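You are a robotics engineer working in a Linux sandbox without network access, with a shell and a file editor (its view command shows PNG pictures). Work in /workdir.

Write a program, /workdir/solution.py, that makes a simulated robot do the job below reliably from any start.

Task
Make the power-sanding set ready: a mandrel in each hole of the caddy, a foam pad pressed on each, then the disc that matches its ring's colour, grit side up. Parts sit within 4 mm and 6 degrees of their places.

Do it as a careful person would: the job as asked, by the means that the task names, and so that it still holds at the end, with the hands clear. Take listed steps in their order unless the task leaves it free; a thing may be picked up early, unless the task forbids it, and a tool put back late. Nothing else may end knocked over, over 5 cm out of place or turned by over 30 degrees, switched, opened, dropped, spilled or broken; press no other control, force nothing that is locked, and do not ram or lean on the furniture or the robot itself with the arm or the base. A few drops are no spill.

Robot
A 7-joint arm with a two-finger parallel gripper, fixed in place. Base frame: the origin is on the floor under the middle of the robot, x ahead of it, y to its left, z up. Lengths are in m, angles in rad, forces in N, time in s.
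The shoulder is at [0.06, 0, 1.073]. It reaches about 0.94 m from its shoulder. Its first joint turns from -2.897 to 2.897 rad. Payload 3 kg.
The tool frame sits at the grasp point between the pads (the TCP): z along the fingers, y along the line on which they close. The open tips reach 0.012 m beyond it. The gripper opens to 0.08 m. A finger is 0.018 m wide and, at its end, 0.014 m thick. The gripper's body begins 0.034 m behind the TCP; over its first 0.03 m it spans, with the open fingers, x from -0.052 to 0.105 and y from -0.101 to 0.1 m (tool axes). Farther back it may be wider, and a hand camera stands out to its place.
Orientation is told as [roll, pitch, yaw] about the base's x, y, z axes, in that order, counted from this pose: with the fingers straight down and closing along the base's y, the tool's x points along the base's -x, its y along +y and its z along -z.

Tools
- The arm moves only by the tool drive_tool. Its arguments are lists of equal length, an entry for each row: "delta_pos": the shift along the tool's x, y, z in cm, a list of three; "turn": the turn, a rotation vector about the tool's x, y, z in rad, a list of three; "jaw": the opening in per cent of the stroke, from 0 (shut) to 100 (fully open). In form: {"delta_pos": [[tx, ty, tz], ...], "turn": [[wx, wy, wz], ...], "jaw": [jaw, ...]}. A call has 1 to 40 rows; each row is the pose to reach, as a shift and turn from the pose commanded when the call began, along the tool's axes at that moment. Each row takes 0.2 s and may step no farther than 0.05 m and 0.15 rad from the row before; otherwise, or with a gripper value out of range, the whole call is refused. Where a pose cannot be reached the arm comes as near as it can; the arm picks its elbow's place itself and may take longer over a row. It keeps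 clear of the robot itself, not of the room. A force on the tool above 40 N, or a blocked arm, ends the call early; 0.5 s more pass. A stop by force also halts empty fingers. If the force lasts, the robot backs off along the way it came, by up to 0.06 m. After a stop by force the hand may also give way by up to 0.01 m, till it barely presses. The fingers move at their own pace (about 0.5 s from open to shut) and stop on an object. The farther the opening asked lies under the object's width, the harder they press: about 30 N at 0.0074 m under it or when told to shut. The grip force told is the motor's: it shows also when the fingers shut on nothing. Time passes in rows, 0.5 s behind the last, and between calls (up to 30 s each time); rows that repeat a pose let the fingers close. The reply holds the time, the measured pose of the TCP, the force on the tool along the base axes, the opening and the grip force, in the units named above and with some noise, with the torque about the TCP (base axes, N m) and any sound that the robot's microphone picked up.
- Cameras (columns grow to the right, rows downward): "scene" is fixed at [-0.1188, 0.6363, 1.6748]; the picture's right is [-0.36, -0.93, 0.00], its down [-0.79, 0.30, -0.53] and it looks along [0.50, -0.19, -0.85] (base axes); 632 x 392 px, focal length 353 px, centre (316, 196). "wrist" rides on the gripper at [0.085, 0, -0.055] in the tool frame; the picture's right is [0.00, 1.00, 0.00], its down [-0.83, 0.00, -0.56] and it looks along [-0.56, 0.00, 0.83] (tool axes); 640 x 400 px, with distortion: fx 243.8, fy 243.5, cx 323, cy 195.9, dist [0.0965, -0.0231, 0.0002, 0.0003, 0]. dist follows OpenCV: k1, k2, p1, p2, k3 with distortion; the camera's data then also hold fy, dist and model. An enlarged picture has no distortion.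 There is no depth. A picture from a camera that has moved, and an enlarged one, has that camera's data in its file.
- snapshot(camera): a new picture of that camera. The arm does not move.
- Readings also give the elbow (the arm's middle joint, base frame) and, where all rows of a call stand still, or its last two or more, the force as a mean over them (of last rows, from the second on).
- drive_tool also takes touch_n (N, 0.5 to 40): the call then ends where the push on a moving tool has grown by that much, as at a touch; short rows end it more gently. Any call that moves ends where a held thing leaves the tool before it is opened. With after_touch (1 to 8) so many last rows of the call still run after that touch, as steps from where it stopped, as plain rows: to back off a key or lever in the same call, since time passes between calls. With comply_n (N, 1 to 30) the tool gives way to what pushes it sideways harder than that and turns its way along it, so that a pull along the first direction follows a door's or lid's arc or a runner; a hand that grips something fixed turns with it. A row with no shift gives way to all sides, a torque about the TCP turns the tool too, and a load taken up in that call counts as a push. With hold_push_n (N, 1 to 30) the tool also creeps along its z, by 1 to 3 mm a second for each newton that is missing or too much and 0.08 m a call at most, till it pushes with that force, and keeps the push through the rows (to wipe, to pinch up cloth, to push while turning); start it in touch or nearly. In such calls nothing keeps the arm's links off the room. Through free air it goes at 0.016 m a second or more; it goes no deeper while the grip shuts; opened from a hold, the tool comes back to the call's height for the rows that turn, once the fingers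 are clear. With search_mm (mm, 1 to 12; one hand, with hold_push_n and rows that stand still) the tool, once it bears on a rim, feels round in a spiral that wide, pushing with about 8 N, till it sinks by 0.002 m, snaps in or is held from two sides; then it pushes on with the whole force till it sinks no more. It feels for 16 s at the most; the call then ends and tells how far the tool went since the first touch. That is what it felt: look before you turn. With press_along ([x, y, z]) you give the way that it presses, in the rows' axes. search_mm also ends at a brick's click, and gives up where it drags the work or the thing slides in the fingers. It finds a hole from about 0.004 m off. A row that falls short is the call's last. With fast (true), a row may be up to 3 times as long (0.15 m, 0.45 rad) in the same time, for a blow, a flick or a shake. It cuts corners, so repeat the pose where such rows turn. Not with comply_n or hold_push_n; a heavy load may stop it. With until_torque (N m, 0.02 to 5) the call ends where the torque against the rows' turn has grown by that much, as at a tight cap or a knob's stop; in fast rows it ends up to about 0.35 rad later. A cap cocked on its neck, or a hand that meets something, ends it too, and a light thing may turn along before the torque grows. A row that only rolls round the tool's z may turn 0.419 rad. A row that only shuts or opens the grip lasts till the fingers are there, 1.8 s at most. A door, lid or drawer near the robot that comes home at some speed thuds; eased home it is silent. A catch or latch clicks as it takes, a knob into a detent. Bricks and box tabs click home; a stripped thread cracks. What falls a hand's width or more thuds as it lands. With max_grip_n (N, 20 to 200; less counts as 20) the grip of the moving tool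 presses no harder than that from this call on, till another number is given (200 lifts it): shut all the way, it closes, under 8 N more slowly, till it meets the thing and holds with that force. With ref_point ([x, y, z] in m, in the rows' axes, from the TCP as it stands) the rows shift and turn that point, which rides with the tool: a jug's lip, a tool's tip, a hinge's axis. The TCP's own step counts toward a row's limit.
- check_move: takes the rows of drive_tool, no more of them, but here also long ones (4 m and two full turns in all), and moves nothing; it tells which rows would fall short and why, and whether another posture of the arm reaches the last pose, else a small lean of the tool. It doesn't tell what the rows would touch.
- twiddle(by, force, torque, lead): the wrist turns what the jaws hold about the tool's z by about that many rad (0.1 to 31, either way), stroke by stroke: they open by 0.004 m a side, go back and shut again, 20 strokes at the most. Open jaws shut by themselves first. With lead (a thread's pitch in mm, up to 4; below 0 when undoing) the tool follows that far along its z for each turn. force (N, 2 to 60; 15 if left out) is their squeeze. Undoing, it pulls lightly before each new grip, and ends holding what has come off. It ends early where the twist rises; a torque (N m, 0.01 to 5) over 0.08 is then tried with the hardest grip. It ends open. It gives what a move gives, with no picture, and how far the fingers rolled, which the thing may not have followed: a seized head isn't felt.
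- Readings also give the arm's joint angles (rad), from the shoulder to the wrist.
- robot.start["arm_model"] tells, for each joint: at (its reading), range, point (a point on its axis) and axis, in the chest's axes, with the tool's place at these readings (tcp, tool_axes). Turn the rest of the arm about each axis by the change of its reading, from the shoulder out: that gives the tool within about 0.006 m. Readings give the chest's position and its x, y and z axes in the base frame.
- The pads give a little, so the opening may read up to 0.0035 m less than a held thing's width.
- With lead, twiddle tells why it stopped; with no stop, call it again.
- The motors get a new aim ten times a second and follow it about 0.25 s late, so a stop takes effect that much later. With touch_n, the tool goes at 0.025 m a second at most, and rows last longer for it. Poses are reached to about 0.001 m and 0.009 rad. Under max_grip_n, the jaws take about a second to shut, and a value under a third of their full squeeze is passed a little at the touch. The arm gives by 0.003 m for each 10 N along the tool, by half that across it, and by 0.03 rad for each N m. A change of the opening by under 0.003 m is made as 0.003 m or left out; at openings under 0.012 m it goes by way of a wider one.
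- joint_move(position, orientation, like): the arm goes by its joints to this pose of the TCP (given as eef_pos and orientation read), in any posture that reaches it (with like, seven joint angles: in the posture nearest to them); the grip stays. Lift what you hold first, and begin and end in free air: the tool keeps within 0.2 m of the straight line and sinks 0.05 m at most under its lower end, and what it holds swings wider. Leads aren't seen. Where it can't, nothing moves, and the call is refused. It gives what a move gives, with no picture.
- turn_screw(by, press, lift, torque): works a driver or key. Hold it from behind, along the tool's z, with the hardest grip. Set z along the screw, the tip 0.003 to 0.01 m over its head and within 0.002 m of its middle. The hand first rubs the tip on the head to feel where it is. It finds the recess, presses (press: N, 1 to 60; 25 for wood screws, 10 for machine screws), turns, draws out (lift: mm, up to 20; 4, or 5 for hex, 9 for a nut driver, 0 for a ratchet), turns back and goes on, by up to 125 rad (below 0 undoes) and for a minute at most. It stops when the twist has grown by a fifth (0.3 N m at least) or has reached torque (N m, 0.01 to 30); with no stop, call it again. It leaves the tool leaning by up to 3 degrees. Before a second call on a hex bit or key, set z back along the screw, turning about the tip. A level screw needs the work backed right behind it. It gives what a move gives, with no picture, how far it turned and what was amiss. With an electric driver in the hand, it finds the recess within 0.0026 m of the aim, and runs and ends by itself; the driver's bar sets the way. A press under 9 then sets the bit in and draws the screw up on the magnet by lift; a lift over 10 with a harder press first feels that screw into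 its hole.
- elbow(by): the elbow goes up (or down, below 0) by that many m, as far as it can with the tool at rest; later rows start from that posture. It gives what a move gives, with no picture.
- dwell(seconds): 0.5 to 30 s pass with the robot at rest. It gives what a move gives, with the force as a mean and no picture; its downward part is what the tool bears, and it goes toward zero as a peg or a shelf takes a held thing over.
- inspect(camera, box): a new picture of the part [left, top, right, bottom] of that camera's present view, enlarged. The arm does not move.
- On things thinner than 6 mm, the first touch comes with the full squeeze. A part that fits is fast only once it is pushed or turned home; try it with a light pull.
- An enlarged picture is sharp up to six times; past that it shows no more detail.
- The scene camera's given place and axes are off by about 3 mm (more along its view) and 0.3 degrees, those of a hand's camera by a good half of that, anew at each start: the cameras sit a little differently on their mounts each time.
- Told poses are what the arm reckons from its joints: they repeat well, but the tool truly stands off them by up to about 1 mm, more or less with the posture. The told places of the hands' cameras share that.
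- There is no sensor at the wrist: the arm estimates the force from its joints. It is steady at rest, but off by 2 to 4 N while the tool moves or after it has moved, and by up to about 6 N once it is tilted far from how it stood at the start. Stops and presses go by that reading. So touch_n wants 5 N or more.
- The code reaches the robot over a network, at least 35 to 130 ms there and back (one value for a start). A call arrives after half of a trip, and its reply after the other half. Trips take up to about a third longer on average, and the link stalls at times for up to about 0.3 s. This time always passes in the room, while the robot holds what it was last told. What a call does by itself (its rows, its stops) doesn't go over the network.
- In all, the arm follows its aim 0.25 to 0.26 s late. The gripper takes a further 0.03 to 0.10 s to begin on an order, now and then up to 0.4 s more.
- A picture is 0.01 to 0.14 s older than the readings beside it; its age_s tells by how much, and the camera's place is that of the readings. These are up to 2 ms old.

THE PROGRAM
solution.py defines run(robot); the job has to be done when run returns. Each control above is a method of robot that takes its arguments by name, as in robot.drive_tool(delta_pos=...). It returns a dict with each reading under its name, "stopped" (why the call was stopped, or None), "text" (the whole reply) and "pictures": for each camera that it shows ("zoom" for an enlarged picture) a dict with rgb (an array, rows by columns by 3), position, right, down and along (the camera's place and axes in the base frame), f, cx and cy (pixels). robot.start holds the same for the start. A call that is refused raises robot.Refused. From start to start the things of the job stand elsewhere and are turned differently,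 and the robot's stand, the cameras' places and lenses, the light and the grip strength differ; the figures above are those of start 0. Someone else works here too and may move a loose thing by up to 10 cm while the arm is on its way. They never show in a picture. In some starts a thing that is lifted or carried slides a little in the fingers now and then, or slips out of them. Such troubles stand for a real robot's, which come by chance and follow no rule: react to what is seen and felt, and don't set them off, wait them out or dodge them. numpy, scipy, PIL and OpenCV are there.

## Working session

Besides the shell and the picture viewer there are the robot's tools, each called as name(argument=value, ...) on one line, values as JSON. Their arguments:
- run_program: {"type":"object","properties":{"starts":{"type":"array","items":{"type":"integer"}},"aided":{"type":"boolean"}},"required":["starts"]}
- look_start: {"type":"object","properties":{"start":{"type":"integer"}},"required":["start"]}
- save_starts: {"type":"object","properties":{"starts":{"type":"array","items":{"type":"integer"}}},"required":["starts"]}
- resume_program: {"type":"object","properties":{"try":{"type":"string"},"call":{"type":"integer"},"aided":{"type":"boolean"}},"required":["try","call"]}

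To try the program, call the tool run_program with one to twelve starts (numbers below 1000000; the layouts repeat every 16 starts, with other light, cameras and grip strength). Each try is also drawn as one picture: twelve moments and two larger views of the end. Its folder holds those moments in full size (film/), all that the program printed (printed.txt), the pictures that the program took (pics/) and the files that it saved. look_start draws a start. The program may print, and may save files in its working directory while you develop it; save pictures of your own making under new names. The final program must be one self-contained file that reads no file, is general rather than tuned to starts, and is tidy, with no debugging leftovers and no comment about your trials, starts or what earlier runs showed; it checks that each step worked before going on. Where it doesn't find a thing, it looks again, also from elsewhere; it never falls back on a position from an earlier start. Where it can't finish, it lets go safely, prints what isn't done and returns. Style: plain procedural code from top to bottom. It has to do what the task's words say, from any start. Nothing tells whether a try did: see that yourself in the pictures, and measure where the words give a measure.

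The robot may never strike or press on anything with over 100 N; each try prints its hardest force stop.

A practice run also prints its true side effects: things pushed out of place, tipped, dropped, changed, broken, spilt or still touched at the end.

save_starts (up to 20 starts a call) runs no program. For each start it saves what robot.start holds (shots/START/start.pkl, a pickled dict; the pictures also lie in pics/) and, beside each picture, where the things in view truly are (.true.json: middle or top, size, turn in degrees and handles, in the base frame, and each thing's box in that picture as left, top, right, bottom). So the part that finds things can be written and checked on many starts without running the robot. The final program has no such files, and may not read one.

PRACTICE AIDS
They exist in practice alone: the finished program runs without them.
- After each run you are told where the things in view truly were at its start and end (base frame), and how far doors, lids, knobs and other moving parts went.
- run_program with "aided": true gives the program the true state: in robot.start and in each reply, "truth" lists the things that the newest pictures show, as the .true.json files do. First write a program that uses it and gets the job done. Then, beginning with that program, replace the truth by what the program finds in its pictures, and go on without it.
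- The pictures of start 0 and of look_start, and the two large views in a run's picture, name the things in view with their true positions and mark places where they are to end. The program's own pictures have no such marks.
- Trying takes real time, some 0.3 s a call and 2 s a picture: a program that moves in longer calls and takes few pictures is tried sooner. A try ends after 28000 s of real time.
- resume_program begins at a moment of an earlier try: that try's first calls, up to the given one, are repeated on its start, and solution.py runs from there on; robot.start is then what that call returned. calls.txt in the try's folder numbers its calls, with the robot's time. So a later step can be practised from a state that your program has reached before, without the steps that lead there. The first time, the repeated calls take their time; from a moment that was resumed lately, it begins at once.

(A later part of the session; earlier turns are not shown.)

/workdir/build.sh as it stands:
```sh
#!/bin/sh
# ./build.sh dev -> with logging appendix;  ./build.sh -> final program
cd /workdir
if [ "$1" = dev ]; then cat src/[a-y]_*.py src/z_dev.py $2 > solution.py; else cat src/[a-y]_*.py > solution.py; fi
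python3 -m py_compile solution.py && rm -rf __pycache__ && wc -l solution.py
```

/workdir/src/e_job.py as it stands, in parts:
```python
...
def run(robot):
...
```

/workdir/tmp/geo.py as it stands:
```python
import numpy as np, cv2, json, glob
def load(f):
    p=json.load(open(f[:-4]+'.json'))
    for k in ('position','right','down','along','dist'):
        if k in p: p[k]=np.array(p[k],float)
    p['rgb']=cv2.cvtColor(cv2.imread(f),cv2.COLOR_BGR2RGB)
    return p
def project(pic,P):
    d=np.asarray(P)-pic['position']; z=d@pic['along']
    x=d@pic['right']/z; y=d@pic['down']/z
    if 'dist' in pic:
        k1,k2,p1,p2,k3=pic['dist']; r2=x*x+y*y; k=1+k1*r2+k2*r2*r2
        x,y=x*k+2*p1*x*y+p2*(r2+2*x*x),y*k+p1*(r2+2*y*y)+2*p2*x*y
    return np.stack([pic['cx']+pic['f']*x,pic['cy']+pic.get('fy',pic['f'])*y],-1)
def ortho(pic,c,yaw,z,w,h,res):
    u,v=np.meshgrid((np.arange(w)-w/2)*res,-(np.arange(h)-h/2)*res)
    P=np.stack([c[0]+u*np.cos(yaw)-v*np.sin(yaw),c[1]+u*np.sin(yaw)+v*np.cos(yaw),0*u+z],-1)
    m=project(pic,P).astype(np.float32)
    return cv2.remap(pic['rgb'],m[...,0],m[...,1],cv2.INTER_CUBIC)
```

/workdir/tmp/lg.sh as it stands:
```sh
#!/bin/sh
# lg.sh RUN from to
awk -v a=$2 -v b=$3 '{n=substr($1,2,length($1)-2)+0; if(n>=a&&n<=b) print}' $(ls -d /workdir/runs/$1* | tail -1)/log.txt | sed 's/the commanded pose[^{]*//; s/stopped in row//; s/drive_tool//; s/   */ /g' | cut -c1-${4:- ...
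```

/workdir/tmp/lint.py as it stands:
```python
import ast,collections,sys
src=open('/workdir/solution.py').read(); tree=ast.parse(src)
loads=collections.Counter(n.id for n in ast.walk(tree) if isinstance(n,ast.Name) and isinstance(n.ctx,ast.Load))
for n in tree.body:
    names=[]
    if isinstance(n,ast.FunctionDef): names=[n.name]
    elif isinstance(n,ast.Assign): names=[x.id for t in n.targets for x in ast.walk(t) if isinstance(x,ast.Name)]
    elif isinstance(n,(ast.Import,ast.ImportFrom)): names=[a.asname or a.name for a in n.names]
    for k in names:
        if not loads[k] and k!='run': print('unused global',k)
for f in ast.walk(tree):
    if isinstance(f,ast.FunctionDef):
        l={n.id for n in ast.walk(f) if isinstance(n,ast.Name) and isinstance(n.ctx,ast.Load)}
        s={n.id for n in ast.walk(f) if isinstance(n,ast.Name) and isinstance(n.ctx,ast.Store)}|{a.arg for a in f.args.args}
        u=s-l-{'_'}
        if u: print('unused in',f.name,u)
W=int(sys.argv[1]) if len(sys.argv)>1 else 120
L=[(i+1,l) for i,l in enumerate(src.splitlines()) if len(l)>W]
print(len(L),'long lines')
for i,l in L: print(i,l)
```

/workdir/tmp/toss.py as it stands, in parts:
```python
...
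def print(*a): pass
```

View /workdir/runs/064_start2045/film.png

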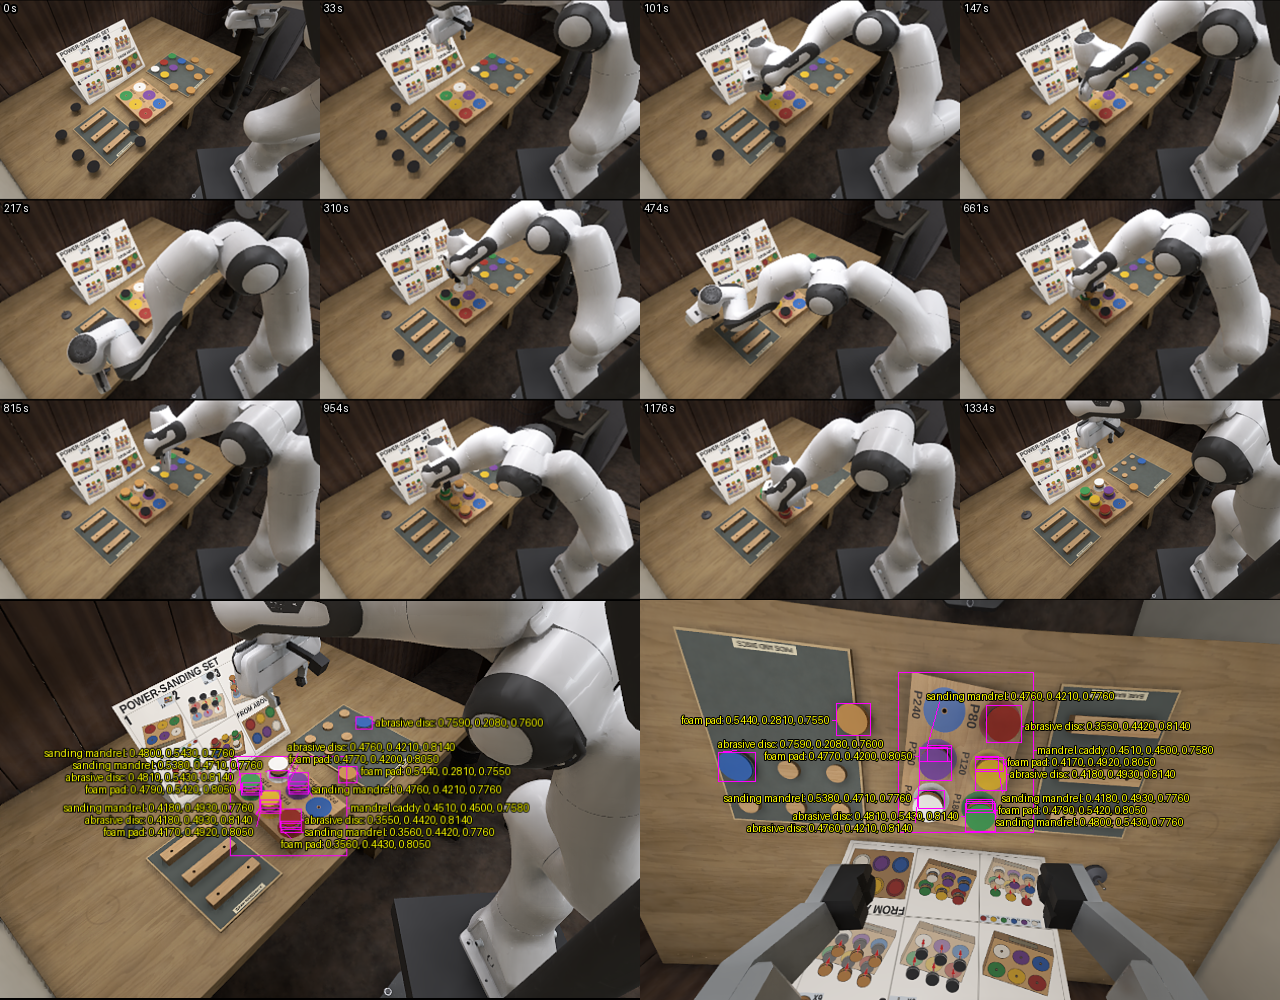

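```bash
cd /workdir && cat > tmp/t70.py <<'EOF'
import glob,re,numpy as np
tot=0; seen=set()
for f in sorted(glob.glob('/workdir/runs/0[2-6]*/log.txt')):
    L=open(f).read().splitlines(); run=f.split('/')[-2]
    if not any('survey' in l for l in L[:60]) or any('TOSS' in l for l in L): continue
    st=run.split('start')[-1]
    if st in seen: continue
    seen.add(st); tot+=1
    ev=[]
    for i,l in enumerate(L):
        if 'remeasure   False' in l and re.search(r' [2-9] views',l) and 'black' in l:
            heard=any('thud' in x for x in L[max(0,i-3):i])
            prev=[x for x in L[max(0,i-5):i] if 'remeasure   True' in x]
            if prev and float(re.search(r'share ([-\d.]+)',prev[-1]).group(1))>.8:
                ev.append((l.split()[0],heard,re.search(r'at \[(.*?)\]',l).group(1),re.search(r'tilt ([\d.]+)',l).group(1)))
        elif 'thud' in l and 'INJECTED' not in l and i+1<len(L) and 'remeasure   True black' in L[i+1]:
            ev.append((l.split()[0],'T',re.search(r'at \[(.*?)\]',L[i+1]).group(1),re.search(r'tilt ([\d.]+)',L[i+1]).group(1)))
    stacks=[l for l in L if re.match(r'\[\d+\] stacks',l)]
    if ev: print(run,ev[:2],stacks[-1].split('stacks')[1] if stacks else '')
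print(tot)
EOF
python3 tmp/t70.py
```

```text
035_start210 [('[186]', True, '204.3, 636.2, 786.3', '0.2')]  [0, 3, 3, 3, 3, 3]
046_start318 [('[178]', True, '698.6, 442.4, 787.5', '0.8')]  [3, 3, 3, 3, 3, 3]
046_start319 [('[80]', True, '699.7, 131.9, 794.9', '0.6')]  [3, 3, 3, 3, 3, 3]
047_start336 [('[49]', True, '269.7, 784.5, 795.4', '1.5')]  [3, 3, 0, 3, 0, 3]
048_start332 [('[145]', True, '200.5, 602.7, 795.3', '0.1')]  [3, 3, 3, 3, 3, 0]
048_start350 [('[113]', True, '533.7, 237.4, 786.5', '0.4')]  [3, 3, 3, 3, 0, 3]
062_start2016 [('[117]', True, '177.9, 798.1, 786.0', '0.5')]  [3, 3, 3, 3, 3, 3]
063_start2024 [('[187]', True, '347.6, 664.4, 785.5', '0.4')]  [3, 3, 3, 3, 3, 3]
063_start2027 [('[189]', 'T', '83.7, 602.0, 802.7', '85.5')]  [3, 3, 3, 3, 3, 3]
063_start2031 [('[150]', True, '480.1, 196.5, 786.5', '0.7')]  [3, 3, 3, 3, 3, 0]
064_start2036 [('[50]', True, '387.2, 508.0, 794.2', '0.4')]  [3, 3, 3, 3, 3, 3]
064_start2045 [('[50]', True, '413.6, 792.1, 786.1', '1.4')]  [3, 3, 3, 0, 3, 3]
106
```

```bash
cd /workdir; cat tmp/res.py; echo ---; cat tmp/x2.py; echo ---; cat tmp/lib.py | head -50
```

```text
import glob as _glob
def _resume(robot, folder, call):
    entry = [e for e in _pk.load(open('/workdir/runs/%s/dump.pkl' % folder, 'rb')) if e['call'] <= call][-1]
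    robot.start['arm_model'] = _pk.load(open(_glob.glob('/workdir/shots/*/start.pkl')[0], 'rb'))['arm_model']
    job = Record(**entry['job']); job.robot = robot; job.held = None; job.jaw = OPEN
    note(job, robot.start); set_jaw(job, OPEN)
    job.camera = make_view(robot.snapshot(camera='wrist')['pictures']['wrist'])
    job.camera.eye, job.camera.axes = (job.camera.eye - job.position) @ job.axes, job.camera.axes @ job.axes
    return job
---

def _run(robot):
    job = _resume(robot, '055_start2021', 207)
    fit_all(job, 'mandrel')
def _judge(): return ''
---
import sys,glob,json,pickle,time
exec(''.join(open(f).read() for f in sorted(glob.glob('/workdir/src/[a-y]_*.py'))))
from geo import load
def truths():
    for f in sorted(glob.glob('/workdir/runs/00[89]_*/truth.json'),key=lambda f:int(f.split('start')[1].split('/')[0])):
        yield f[:-10],json.load(open(f))['things']
def true_pose(T):
    c=[t for t in T if t['name']=='mandrel caddy'][0]; y=np.radians(c['yaw'])
    return np.array([*(np.array(c['centre'])+0.008*heading(y+np.pi/2)+[0,0,.018]),y])
np.set_printoptions(precision=2,suppress=True,linewidth=170)
import os
def rundir(p): return sorted(glob.glob(f'/workdir/runs/{p}*'))[-1]+'/'
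def picmap(d):
    calls=[int(l.split()[0]) for l in open(d+'calls.txt') if l.split()[-1] in('snapshot','inspect')]
    fs=sorted([f for f in glob.glob(d+'pics/*.png') if not os.path.basename(f).startswith('000_')],key=lambda f:int(os.path.basename(f).split('_')[0]))
    if len(fs)<len(calls)-5:
        n=int(open(d+'log.txt').read().split('\n')[-2].split(']')[0][1:]); last=int(open(d+'calls.txt').read().split('\n')[-2].split()[0]); calls=[c-(last-n) for c in calls[-len(fs):]]
    return dict(zip(calls,fs))
def sheet(ims,cols=3,w=480,gamma=1.0,labels=None):
    ims=[cv2.resize(i,(w,int(w*i.shape[0]/i.shape[1])),interpolation=cv2.INTER_AREA) for i in ims]
    if labels:
        for i,l in zip(ims,labels): cv2.putText(i,str(l),(3,15),0,0.5,(255,255,0),1)
    while len(ims)%cols: ims.append(ims[0]*0)
    rows=[]
    for k in range(0,len(ims),cols):
        h=max(i.shape[0] for i in ims[k:k+cols]); rows.append(np.hstack([cv2.copyMakeBorder(i,0,h-i.shape[0],0,0,0) for i in ims[k:k+cols]]))
    cv2.imwrite('/workdir/tmp/a.png',(255*(np.vstack(rows)[...,::-1]/255)**gamma).astype(np.uint8))
def dumps(p,who=None):
    for d in sorted(glob.glob(f'/workdir/runs/{p}*')):
        d+='/'; M=picmap(d)
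        for e in pickle.load(open(d+'dump.pkl','rb')):
            if who and e['who'] not in who: continue
            e['job']=Record(**e['job']); e['file']=M[e['call']]; e['dir']=d; e['job'].reading=e['reading']; e['job'].sought=getattr(e['job'],'sought',os.environ.get('SOUGHT'))
            yield e
def view_of(e):
    j=e['job']; pic=load(e['file']); v=make_view(pic,j.gain,j.mount); v.raw=pic['rgb']
    for low,high,_ in hand_boxes(e['reading']['gripper_width'])[:4]: hide(v,box_corners(low,high)@j.axes.T+j.position)
    if j.card and 'wrist' in e['file']: hide(v,card_corners(j.card))
    return v
def dots(v,P,W,im,col=(0,255,0),r=14):
    for p,w in zip(project(v,P),W):
        if w>0: cv2.circle(im,tuple(np.int32(np.clip(p,-999,3000)*16)),r,col,-1,cv2.LINE_AA,4)
_fe=fit_edges; LAST={}
def fit_edges(views,model,*a):
    r=_fe(views,model,*a); LAST.update(model=model,values=r[0]); return r
def overlay(v,gamma=.6):
    im=(255*(v.raw/255)**gamma).astype(np.uint8); P,D,W=LAST['model'](LAST['values'],v); dots(v,P,W,im); return im
def overlay2(v,centre,half=.036,gamma=.5,z=3):
    P,D,W=LAST['model'](LAST['values'],v); px=project(v,P); n=unit(project(v,P+1e-4*D)-px)[:,::-1]*[1,-1]
    size=v.focal[0]/np.linalg.norm(v.eye-centre); gap,con=nearest_edges(v,px,n,max(2,.0004*size))
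```

```bash
cd /workdir && grep -h "is_seated\|study" runs/064_start2039/log.txt | sed 's/is_seated *//; s/share //; s/truetilt.*//' | cut -c1-110 | head -64; cat tmp/t57.py
```

```text
[25] study_table caddy [394.4, 357.5, 775.8, 5484.7] rygbpw card True
[74] BIAS mandrel -0.29 -0.44 -0.59 aim 0.04 0.01 -0.09 lean 27
[74] True hole 0 0.96 off [0.0, 0.5, -0.7] tilt 1.4 
[109] BIAS mandrel -0.03 -0.35 -0.43 aim 0.15 -0.07 -0.13 lean -1
[109] True hole 2 0.95 off [0.4, 0.2, -0.6] tilt 0.1 ERR [-0.4, 0.4, -1.3] 
[143] BIAS mandrel -0.17 -0.34 -0.50 aim 0.11 -0.03 -0.09 lean -0
[143] True hole 1 0.87 off [0.4, 0.1, -0.6] tilt 0.7 ERR [-0.2, 0.3, -1.3] 
[212] BIAS mandrel -0.04 -0.34 -0.56 aim 0.15 -0.13 0.07 lean 1
[212] True hole 3 0.93 off [-0.1, 0.5, -0.5] tilt 0.3 ERR [-0.4, 0.1, -1.2] 
[247] BIAS mandrel -1.76 1.55 -0.67 aim 0.33 0.08 0.01 lean 1
[247] True hole 5 0.86 off [-1.8, -1.2, -0.7] tilt 0.2 ERR [-0.6, -0.1, -1.4] 
[281] BIAS mandrel -0.33 0.15 -0.65 aim 0.31 1.05 0.12 lean -0
[281] True hole 4 0.87 off [-1.2, -0.3, -0.5] tilt 0.7 ERR [-0.6, -0.2, -1.2] 
[309] BIAS pad -1.04 -0.57 0.29 aim -0.09 -0.31 -0.47 lean -1
[309] True hole 0 0.94 off [-1.1, 0.9, -0.2] tilt 0.2 ERR [0.4, -0.2, -0.4] 
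[320] True hole 0 0.92 off [-0.9, 1.4, -0.2] tilt 0.1 ERR [0.7, 0.3, -0.4] 
[350] BIAS pad -0.06 -0.15 0.25 aim -0.02 0.54 -0.57 lean 0
[350] True hole 2 0.95 off [-0.0, -0.4, -0.3] tilt 0.1 ERR [0.2, -0.1, -0.5] 
[361] True hole 2 0.93 off [0.4, 0.4, -0.5] tilt 0.1 ERR [0.6, -0.4, -0.7] 
[389] BIAS pad -1.48 -0.99 0.08 aim 0.09 0.47 -0.40 lean -1
[389] True hole 1 0.93 off [-1.3, 0.7, -0.3] tilt 0.3 ERR [0.1, 0.3, -0.5] 
[400] True hole 1 0.92 off [-1.4, 0.7, -0.3] tilt 0.1 ERR [0.0, 0.3, -0.5] 
[428] BIAS pad -1.08 -0.61 0.34 aim -0.39 -0.58 -0.50 lean 9
[428] True hole 3 0.91 off [-1.5, 1.2, -0.2] tilt 0.1 ERR [0.2, -0.1, -0.4] 
[439] True hole 3 0.90 off [-1.4, 1.2, -0.2] tilt 0.1 ERR [0.3, -0.1, -0.4] 
[476] BIAS pad -0.79 -0.07 0.65 aim -0.18 2.04 -0.65 lean 0
[476] True hole 5 0.91 off [-2.1, -0.4, 0.0] tilt 0.1 
[487] True hole 5 0.90 off [-2.0, -0.4, -0.2] tilt 0.2 
[515] BIAS pad -0.76 -0.43 0.45 aim -0.97 0.64 -0.65 lean -0
[515] True hole 4 0.91 off [-1.7, 0.0, -0.2] tilt 0.1 ERR [0.7, 0.4, -0.4] 
[526] True hole 4 0.88 off [-1.7, -0.4, -0.0] tilt 0.1 ERR [-0.2, 0.0, -0.3] 
[554] BIAS disc -2.03 -0.12 -0.04 aim -0.55 -0.39 -0.21 lean -1
[554] True hole 1 0.85 off [-2.5, 0.8, -0.2] tilt 1.2 ERR [-0.1, 0.4, -1.0] 
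[565] True hole 1 0.85 off [-2.4, 1.2, -0.4] tilt 1.2 ERR [-0.9, -0.2, -1.1] 
[593] BIAS disc -0.07 -0.39 -0.04 aim -1.42 1.32 -0.04 lean -1
[593] True hole 5 0.91 off [-1.7, -0.3, -0.1] tilt 0.2 
[604] True hole 5 0.91 off [-1.6, -0.2, 0.0] tilt 0.2 
[632] BIAS disc -0.82 -1.10 -0.03 aim -0.48 1.36 -0.06 lean -0
[632] True hole 4 0.86 off [-0.9, 1.0, -0.1] tilt 0.7 ERR [-0.4, 0.4, -0.8] 
[643] True hole 4 0.87 off [-0.6, 1.2, -0.4] tilt 0.6 ERR [-0.1, 0.5, -1.1] 
[674] BIAS disc -0.62 0.23 -0.22 aim -1.02 -0.23 -0.21 lean -0
[674] True hole 0 0.85 off [-1.2, 1.2, -0.4] tilt 0.9 ERR [-0.6, 0.0, -1.1] 
[685] True hole 0 0.85 off [-0.9, 1.4, -0.9] tilt 0.6 ERR [-0.3, 0.3, -1.6] 
[715] BIAS disc -1.40 -0.42 -0.25 aim -0.99 -0.03 -0.10 lean 2
[715] True hole 3 0.82 off [-1.4, 2.0, -0.4] tilt 0.7 ERR [-0.7, -0.3, -1.1] 
[726] True hole 3 0.84 off [-1.5, 2.1, -0.5] tilt 0.3 ERR [-0.8, -0.3, -1.2] 
[754] BIAS disc -1.44 -0.75 -0.60 aim -0.20 -0.27 0.02 lean -1
[754] True hole 2 0.84 off [0.8, 1.8, -0.6] tilt 0.8 ERR [0.0, -0.0, -1.3] 
[765] True hole 2 0.83 off [0.7, 1.6, -0.5] tilt 0.7 ERR [-0.1, -0.1, -1.2] 
[768] True hole 0 0.89 off [-0.8, 1.4, -0.5] tilt 0.8 ERR [-0.3, 0.2, -1.2] 
[771] True hole 1 0.84 off [-1.9, 1.6, -0.3] tilt 1.2 ERR [-0.5, 0.1, -1.0] 
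[774] True hole 2 0.87 off [0.7, 1.4, -0.7] tilt 0.5 ERR [-0.1, -0.3, -1.4] 
[777] True hole 3 0.87 off [-1.1, 2.0, -0.6] tilt 0.3 ERR [-0.5, -0.4, -1.3] 
[780] True hole 4 0.88 off [-0.4, 1.3, -0.5] tilt 0.3 ERR [0.0, 0.7, -1.2] 
[783] True hole 5 0.91 off [-1.7, -0.0, 0.0] tilt 0.1 
from lib import *
R={1:[],2:[]}
for d in glob.glob('/workdir/runs/061*')+glob.glob('/workdir/runs/046*')+glob.glob('/workdir/runs/048*'):
    E=pickle.load(open(d+'/dump.pkl','rb'))
    for a,b in zip(E,E[1:]):
        if a['who']=='measure_held' and b['who']=='is_seated' and a['job']['held'].kind!='mandrel':
            k=KINDS.index(a['job']['held'].kind); ax=a['job']['axes']; pos=a['job']['position']
            y=unit(ax[:,1]*[1,1,0]); x=np.cross(UP,y)
            def near(name,T):
                c=[np.array(t['centre']) for t in T if t['name']==name and np.linalg.norm((t['centre']-pos)[:2])<.02]
                return c[0] if c else None
            P=[near(n,b['truth']) for n in ('sanding mandrel','foam pad','abrasive disc')]
            if P[k] is None or P[k-1] is None or P[0] is None: continue
            hp=hole_places(b['job']['caddy']); h=hp[np.argmin(np.linalg.norm(hp-pos,axis=1))]
            R[k].append([(P[k]-P[k-1])@x,(P[k]-P[k-1])@y,(P[k]-P[0])@x,(P[k]-P[0])@y,(P[k]-h)@x,(P[k]-h)@y,np.degrees(np.arcsin(ax[2,0]))/1e3, (ax[:,0]@x)/1e3])
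for k in R:
    r=np.array(R[k])*1e3; print(KINDS[k],len(r),r.mean(0),r.std(0),np.percentile(np.linalg.norm(r[:,2:4],axis=1),[50,90,99,100]))
```

```bash
cd /workdir && ./build.sh dev tmp/flip2.py
```

```text
1933 solution.py
```

run_program(starts=[2041,2043,2046,2047], aided=true)

```text
start 2041: the program ran to its end; ended at 1416 s after 1120 calls; force stops 0; side effects: none; picture: runs/065_start2041/film.png
truly, at the start (base frame, m): mandrel caddy middle [0.49, 0.395, 0.758], turned -44.0 degrees; sanding mandrel middle [0.181, 0.598, 0.772], turned -33.0 degrees; foam pad middle [0.562, 0.195, 0.755], turned 172.0 degrees; abrasive disc middle [0.79, 0.285, 0.76], turned -45.0 degrees; sanding mandrel middle [0.261, 0.42, 0.763], turned 9.0 degrees; foam pad middle [0.634, 0.138, 0.755], turned 20.0 degrees; abrasive disc middle [0.679, 0.289, 0.76], turned -45.0 degrees; sanding mandrel middle [0.228, 0.682, 0.757], turned -118.0 degrees; foam pad middle [0.693, 0.014, 0.755], turned 177.0 degrees; abrasive disc middle [0.848, 0.227, 0.76], turned -45.0 degrees; sanding mandrel middle [0.385, 0.54, 0.772], turned 41.0 degrees; foam pad middle [0.625, 0.235, 0.755], turned -45.0 degrees; abrasive disc middle [0.795, 0.173, 0.76], turned -45.0 degrees; sanding mandrel middle [0.304, 0.762, 0.763], turned -88.0 degrees; foam pad middle [0.75, 0.072, 0.755], turned -37.0 degrees; abrasive disc middle [0.737, 0.231, 0.76], turned -45.0 degrees
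truly, at the end (base frame, m): mandrel caddy middle [0.49, 0.395, 0.758], turned -44.0 degrees; sanding mandrel middle [0.464, 0.368, 0.776], turned -73.0 degrees; foam pad middle [0.406, 0.424, 0.805], turned 24.0 degrees; abrasive disc middle [0.469, 0.491, 0.814], turned -15.0 degrees; sanding mandrel middle [0.406, 0.423, 0.776], turned -6.0 degrees; foam pad middle [0.464, 0.368, 0.805], turned 117.0 degrees; abrasive disc middle [0.528, 0.435, 0.813], turned 25.0 degrees; sanding mandrel middle [0.585, 0.379, 0.776], turned -125.0 degrees; foam pad middle [0.47, 0.489, 0.805], turned -136.0 degrees; abrasive disc middle [0.584, 0.38, 0.814], turned -38.0 degrees; sanding mandrel middle [0.527, 0.434, 0.776], turned 26.0 degrees; foam pad middle [0.528, 0.435, 0.804], turned -53.0 degrees; abrasive disc middle [0.406, 0.424, 0.813], turned 157.0 degrees; sanding mandrel middle [0.47, 0.49, 0.776], turned -126.0 degrees; foam pad middle [0.522, 0.313, 0.805], turned 2.0 degrees; abrasive disc middle [0.462, 0.368, 0.814], turned -22.0 degrees

start 2043: the program ran to its end; ended at 1396 s after 1111 calls; force stops 1, the hardest at 40 N; side effects: none; picture: runs/065_start2043/film.png
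truly, at the start (base frame, m): mandrel caddy middle [0.355, 0.405, 0.758], turned -54.0 degrees; sanding mandrel middle [0.034, 0.626, 0.763], turned 42.0 degrees; foam pad middle [0.437, 0.184, 0.755], turned -47.0 degrees; abrasive disc middle [0.659, 0.281, 0.76], turned -47.0 degrees; sanding mandrel middle [0.109, 0.486, 0.772], turned 26.0 degrees; foam pad middle [0.488, 0.037, 0.752], turned -49.0 degrees; abrasive disc middle [0.548, 0.288, 0.76], turned -47.0 degrees; sanding mandrel middle [0.085, 0.72, 0.763], turned 148.0 degrees; foam pad middle [0.488, 0.246, 0.755], turned 14.0 degrees; abrasive disc middle [0.716, 0.221, 0.76], turned -47.0 degrees; sanding mandrel middle [0.203, 0.568, 0.772], turned -45.0 degrees; foam pad middle [0.361, 0.169, 0.752], turned -143.0 degrees; abrasive disc middle [0.66, 0.169, 0.76], turned -47.0 degrees; sanding mandrel middle [0.199, 0.692, 0.772], turned -45.0 degrees; foam pad middle [0.549, 0.177, 0.755], turned -47.0 degrees; abrasive disc middle [0.604, 0.229, 0.76], turned -47.0 degrees
truly, at the end (base frame, m): mandrel caddy middle [0.355, 0.405, 0.758], turned -54.0 degrees; sanding mandrel middle [0.324, 0.383, 0.776], turned -31.0 degrees; foam pad middle [0.37, 0.319, 0.805], turned -95.0 degrees; abrasive disc middle [0.352, 0.504, 0.814], turned -17.0 degrees; sanding mandrel middle [0.445, 0.372, 0.776], turned -12.0 degrees; foam pad middle [0.351, 0.504, 0.805], turned 0.0 degrees; abrasive disc middle [0.4, 0.437, 0.814], turned -6.0 degrees; sanding mandrel middle [0.371, 0.319, 0.776], turned 112.0 degrees; foam pad middle [0.4, 0.437, 0.805], turned 40.0 degrees; abrasive disc middle [0.446, 0.372, 0.814], turned -24.0 degrees; sanding mandrel middle [0.352, 0.502, 0.776], turned -59.0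 degrees; foam pad middle [0.324, 0.385, 0.805], turned -43.0 degrees; abrasive disc middle [0.277, 0.449, 0.814], turned 83.0 degrees; sanding mandrel middle [0.277, 0.449, 0.776], turned -37.0 degrees; foam pad middle [0.446, 0.372, 0.805], turned -29.0 degrees; abrasive disc middle [0.323, 0.384, 0.814], turned -62.0 degrees

start 2046: the program ran to its end; ended at 1424 s after 1112 calls; force stops 0; side effects: none; picture: runs/065_start2046/film.png
truly, at the start (base frame, m): mandrel caddy middle [0.676, 0.028, 0.758], turned -88.0 degrees; sanding mandrel middle [0.589, 0.447, 0.763], turned 105.0 degrees; foam pad middle [0.515, -0.137, 0.752], turned -41.0 degrees; abrasive disc middle [0.81, -0.258, 0.76], turned -90.0 degrees; sanding mandrel middle [0.622, 0.211, 0.772], turned -4.0 degrees; foam pad middle [0.539, -0.415, 0.746], turned 106.0 degrees; abrasive disc middle [0.734, -0.176, 0.76], turned -90.0 degrees; sanding mandrel middle [0.702, 0.345, 0.772], turned -90.0 degrees; foam pad middle [0.582, -0.34, 0.755], turned -90.0 degrees; abrasive disc middle [0.81, -0.34, 0.76], turned -90.0 degrees; sanding mandrel middle [0.533, 0.238, 0.763], turned -126.0 degrees; foam pad middle [0.658, -0.176, 0.755], turned -90.0 degrees; abrasive disc middle [0.734, -0.34, 0.76], turned -90.0 degrees; sanding mandrel middle [0.697, 0.442, 0.763], turned -127.0 degrees; foam pad middle [0.721, -0.416, 0.746], turned -76.0 degrees; abrasive disc middle [0.734, -0.258, 0.76], turned -90.0 degrees
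truly, at the end (base frame, m): mandrel caddy middle [0.676, 0.028, 0.758], turned -88.0 degrees; sanding mandrel middle [0.638, 0.026, 0.776], turned 66.0 degrees; foam pad middle [0.641, -0.054, 0.805], turned 14.0 degrees; abrasive disc middle [0.727, 0.111, 0.813], turned -90.0 degrees; sanding mandrel middle [0.727, 0.11, 0.776], turned -18.0 degrees; foam pad middle [0.727, 0.11, 0.805], turned 150.0 degrees; abrasive disc middle [0.729, 0.03, 0.813], turned -39.0 degrees; sanding mandrel middle [0.635, 0.107, 0.776], turned -135.0 degrees; foam pad middle [0.638, 0.026, 0.805], turned -124.0 degrees; abrasive disc middle [0.733, -0.05, 0.814], turned -82.0 degrees; sanding mandrel middle [0.734, -0.05, 0.776], turned -156.0 degrees; foam pad middle [0.733, -0.05, 0.805], turned -82.0 degrees; abrasive disc middle [0.634, 0.107, 0.814], turned 123.0 degrees; sanding mandrel middle [0.641, -0.054, 0.776], turned -164.0 degrees; foam pad middle [0.635, 0.107, 0.805], turned -40.0 degrees; abrasive disc middle [0.637, 0.027, 0.814], turned -68.0 degrees

start 2047: the program ran to its end; ended at 1399 s after 1134 calls; force stops 0; side effects: none; picture: runs/065_start2047/film.png
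truly, at the start (base frame, m): mandrel caddy middle [0.625, -0.059, 0.758], turned -177.0 degrees; sanding mandrel middle [0.541, 0.36, 0.763], turned -111.0 degrees; foam pad middle [0.471, -0.251, 0.753], turned -47.0 degrees; abrasive disc middle [0.76, -0.358, 0.76], turned -90.0 degrees; sanding mandrel middle [0.48, 0.197, 0.763], turned 95.0 degrees; foam pad middle [0.532, -0.358, 0.755], turned -90.0 degrees; abrasive disc middle [0.684, -0.276, 0.76], turned -90.0 degrees; sanding mandrel middle [0.66, 0.227, 0.772], turned -93.0 degrees; foam pad middle [0.465, -0.483, 0.752], turned 111.0 degrees; abrasive disc middle [0.76, -0.44, 0.76], turned -90.0 degrees; sanding mandrel middle [0.611, 0.097, 0.772], turned 102.0 degrees; foam pad middle [0.608, -0.276, 0.755], turned -90.0 degrees; abrasive disc middle [0.684, -0.44, 0.76], turned -90.0 degrees; sanding mandrel middle [0.719, 0.341, 0.763], turned -173.0 degrees; foam pad middle [0.608, -0.358, 0.755], turned -90.0 degrees; abrasive disc middle [0.684, -0.358, 0.76], turned -90.0 degrees
truly, at the end (base frame, m): mandrel caddy middle [0.625, -0.059, 0.758], turned -177.0 degrees; sanding mandrel middle [0.544, -0.025, 0.776], turned -158.0 degrees; foam pad middle [0.549, -0.116, 0.805], turned 7.0 degrees; abrasive disc middle [0.708, -0.11, 0.814], turned -97.0 degrees; sanding mandrel middle [0.624, -0.021, 0.776], turned 57.0 degrees; foam pad middle [0.545, -0.023, 0.805], turned 149.0 degrees; abrasive disc middle [0.629, -0.114, 0.814], turned -29.0 degrees; sanding mandrel middle [0.628, -0.113, 0.776], turned -124.0 degrees; foam pad middle [0.708, -0.11, 0.805], turned 143.0 degrees; abrasive disc middle [0.548, -0.117, 0.814], turned -150.0 degrees; sanding mandrel middle [0.708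, -0.11, 0.776], turned 87.0 degrees; foam pad middle [0.704, -0.018, 0.805], turned -75.0 degrees; abrasive disc middle [0.704, -0.018, 0.814], turned -158.0 degrees; sanding mandrel middle [0.548, -0.117, 0.776], turned 150.0 degrees; foam pad middle [0.628, -0.113, 0.805], turned -66.0 degrees; abrasive disc middle [0.625, -0.022, 0.814], turned -75.0 degrees
```

```bash
cd /workdir && for d in runs/065*; do echo "$(basename $d) $(grep -h RESULT $d/log.txt)"; grep -h "FLIPPED\|Traceback\|no take" $d/log.txt | cut -c1-110; done; grep -n "40 N\|above\|force on the tool" runs/065_start2043/log.txt | cut -c1-220 | head
```

```text
065_start2041 [1120] RESULT 102 121 1?2 011 112 ?1? worst 2.1 mm 0 deg
[269] FLIPPED orange []
[296] FLIPPED orange []
[659] FLIPPED white []
[685] FLIPPED yellow [('a', [0.165, 0.733, 0.742], 180)]
[711] FLIPPED blue []
065_start2043 [1111] RESULT 133 ?11 101 2?2 022 12? worst 2.6 mm 0 deg
[276] FLIPPED orange [('f', [0.619, -0.053, 0.746], 180)]
[308] FLIPPED orange [('f', [0.738, 0.055, 0.746], 180)]
[671] FLIPPED white []
[713] FLIPPED yellow [('a', [0.21, 0.653, 0.77], 50)]
[738] FLIPPED blue [('a', [0.773, 0.114, 0.742], 180)]
065_start2046 [1112] RESULT 001 ??1 101 001 111 11? worst 1.4 mm 0 deg
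[269] FLIPPED orange []
[297] FLIPPED orange []
[654] FLIPPED white []
[681] FLIPPED yellow [('a', [0.64, 0.492, 0.742], 180)]
[707] FLIPPED blue [('a', [0.547, -0.518, 0.742], 180)]
065_start2047 [1134] RESULT 111 002 021 ?22 1?2 13? worst 2.9 mm 0 deg
[268] FLIPPED orange [('f', [0.504, -0.583, 0.746], 180)]
[316] FLIPPED orange [('f', [0.56, 0.369, 0.746], 180)]
[673] FLIPPED white []
[700] FLIPPED yellow []
[727] FLIPPED blue []
42:[144]   STOP drive_tool stopped in row 5: the force on the tool changed by as much as was asked; the commanded pose now lies on the ro {} [0.4453, 0.3727, 0.7958] 0.0351
56:[179]   STOP drive_tool stopped in row 5: the force on the tool changed by as much as was asked; the commanded pose now lies on the ro {} [0.2769, 0.4488, 0.7952] 0.0352
70:[213]   STOP drive_tool stopped in row 6: the force on the tool changed by as much as was asked; the commanded pose now lies on the ro {} [0.3241, 0.3841, 0.7968] 0.0355
84:[248]   STOP drive_tool stopped in row 5: the force on the tool changed by as much as was asked; the commanded pose now lies on the ro {} [0.371, 0.32, 0.7961] 0.0352
158:[434]   STOP drive_tool stopped in row 5: the force on the tool changed by as much as was asked; the commanded pose now lies on the ro {} [0.4447, 0.3759, 0.8137] 0.0366
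203:[553]   STOP drive_tool stopped in row 6: the force on the tool changed by as much as was asked; the commanded pose now lies on the ro {} [0.3221, 0.3848, 0.8145] 0.0366
232:[629]   STOP drive_tool stopped in row 6: the force on the tool changed by as much as was asked; the commanded pose now lies on the ro {} [0.3725, 0.3185, 0.814] 0.0366
269:[700]   STOP drive_tool stopped in row 6: the force on the tool passed its limit at 40 N (the readings are from after the stop); the c {} [0.1999, 0.6511, 0.7834] 0.0504
```

```bash
cd /workdir && sh tmp/lg.sh 065_start2043 686 714 170; grep -n "^69[6-9]\|^70[0-4]" runs/065_start2043/calls.txt
```

```text
[687] measure_held True MULTI share 0.78 top [5.2, -0.4, 8.9] axis [-26.7, -0.4] w 50.5 f 25 ERR [0.5, 0.1, -0.5] truetilt 0
[690] travel FAILED to [82.0, 782.4, 789.1] at [202.4, 654.3, 820.2] q [1.5, 0.9, 0.1, 1.6, 1.8, -0.6, -3.6]
[691] check_move 11 row 2, 3, 4, 5, 6, 7, (row 2: joint 6, 7 at its end (1 is at the shoulder); short by 0.018 m and 0.07 rad; another posture of the ar
[692] check_move 13 row 2, 3, 4, 5, 6, 7, (row 2: joint 6, 7 at its end (1 is at the shoulder); short by 0.011 m and 0.052 rad; another posture of the a
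[693] check_move 21 row 11, 12, 13, 14, 15 (row 11: the arm would meet the robot's body; short by 0.016 m and 0.105 rad; another posture of the arm reach
[693] travel FAILED to [72.0, 772.4, 789.1] at [202.4, 654.3, 820.2] q [1.5, 0.9, 0.1, 1.6, 1.8, -0.6, -3.6]
[694] check_move 11 row 2, 3, 4, 5, 6, 7, (row 2: joint 6, 7 at its end (1 is at the shoulder); short by 0.019 m and 0.07 rad; another posture of the ar
[695] check_move 11 row 2, 3, 4, 5, 6, 7, (row 2: joint 6, 7 at its end (1 is at the shoulder); short by 0.018 m and 0.07 rad; another posture of the ar
[696] check_move 19 row 10, 11, 12, 13, 14 (row 10: the arm would meet the robot's body; short by 0.021 m and 0.087 rad; another posture of the arm reach
[696] travel FAILED to [22.0, 722.4, 789.1] at [202.4, 654.3, 820.2] q [1.5, 0.9, 0.1, 1.6, 1.8, -0.6, -3.6]
[697] check_move 12 row 2, 3, 4, 5, 6, 7, (row 2: joint 6, 7 at its end (1 is at the shoulder); short by 0.018 m and 0.07 rad; another posture of the ar
[698] check_move 14 row 2, 3, 4, 5, 6, 7, (row 2: joint 6, 7 at its end (1 is at the shoulder); short by 0.012 m and 0.052 rad; another posture of the a
[699] check_move 22 row 11, 12, 13, 14, 15 (row 11: the arm would meet the robot's body; short by 0.013 m and 0.07 rad; another posture of the arm reache
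[699] travel FAILED to [33.1, 771.3, 789.1] at [202.4, 654.3, 820.2] q [1.5, 0.9, 0.1, 1.6, 1.8, -0.6, -3.6]
[700] STOP 6: the force on the tool passed its limit at 40 N (the readings are from after the stop); the c {} [0.1999, 0.6511, 0.7834] 0.0504
[702] set_aside at [200.2, 649.3, 823.7]
[703] check_move 10 row 1, 2, 3, 4, 5, 6, (row 1: joint 6, 7 at its end (1 is at the shoulder); short by 0.012 m and 0.017 rad; another posture of the a
[704] check_move 10 row 1, 2, 3, 4, 5, 6, (row 1: joint 6, 7 at its end (1 is at the shoulder); short by 0.012 m and 0.017 rad; another posture of the a
[705] check_move 18 row 1, 8, 9, 10, 11, 1 (row 1: joint 6, 7 at its end (1 is at the shoulder); short by 0.012 m and 0.017 rad; another posture of the a
[709] JOINT_MOVE [1.368, 0.143, -0.01, 1.698, 0.0, 1.52, 0.003]
[713] FLIPPED yellow [('a', [0.21, 0.653, 0.77], 50)]
696:696 886.5 s check_move
697:697 890.0 s check_move
698:698 890.1 s check_move
699:699 890.1 s check_move
700:700 892.7 s drive_tool
701:701 894.9 s drive_tool
702:702 896.0 s drive_tool
703:703 896.1 s check_move
704:704 896.2 s check_move
```

View /workdir/runs/065_start2043/film.png

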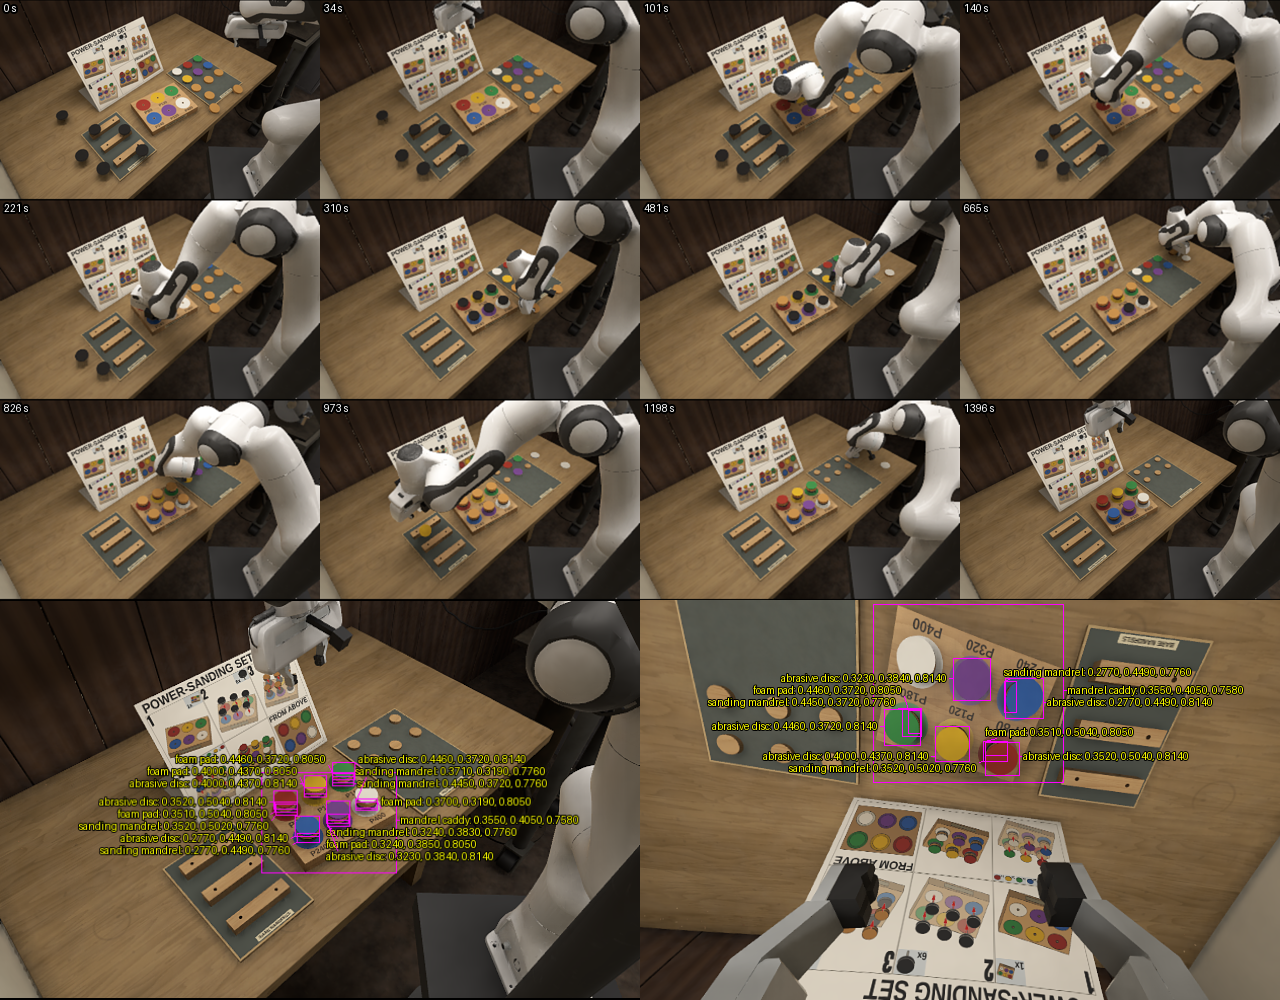

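```bash
cd /workdir && ./build.sh && python3 tmp/lint.py && grep -n "truth\|open(\|pickle\|_log" solution.py; cp solution.py tmp/final_v1.py; ls runs/065_start2043
```

```text
1775 solution.py
0 long lines
calls.txt
dump.pkl
film
film.png
log.txt
pics
printed.txt
solution.py
```

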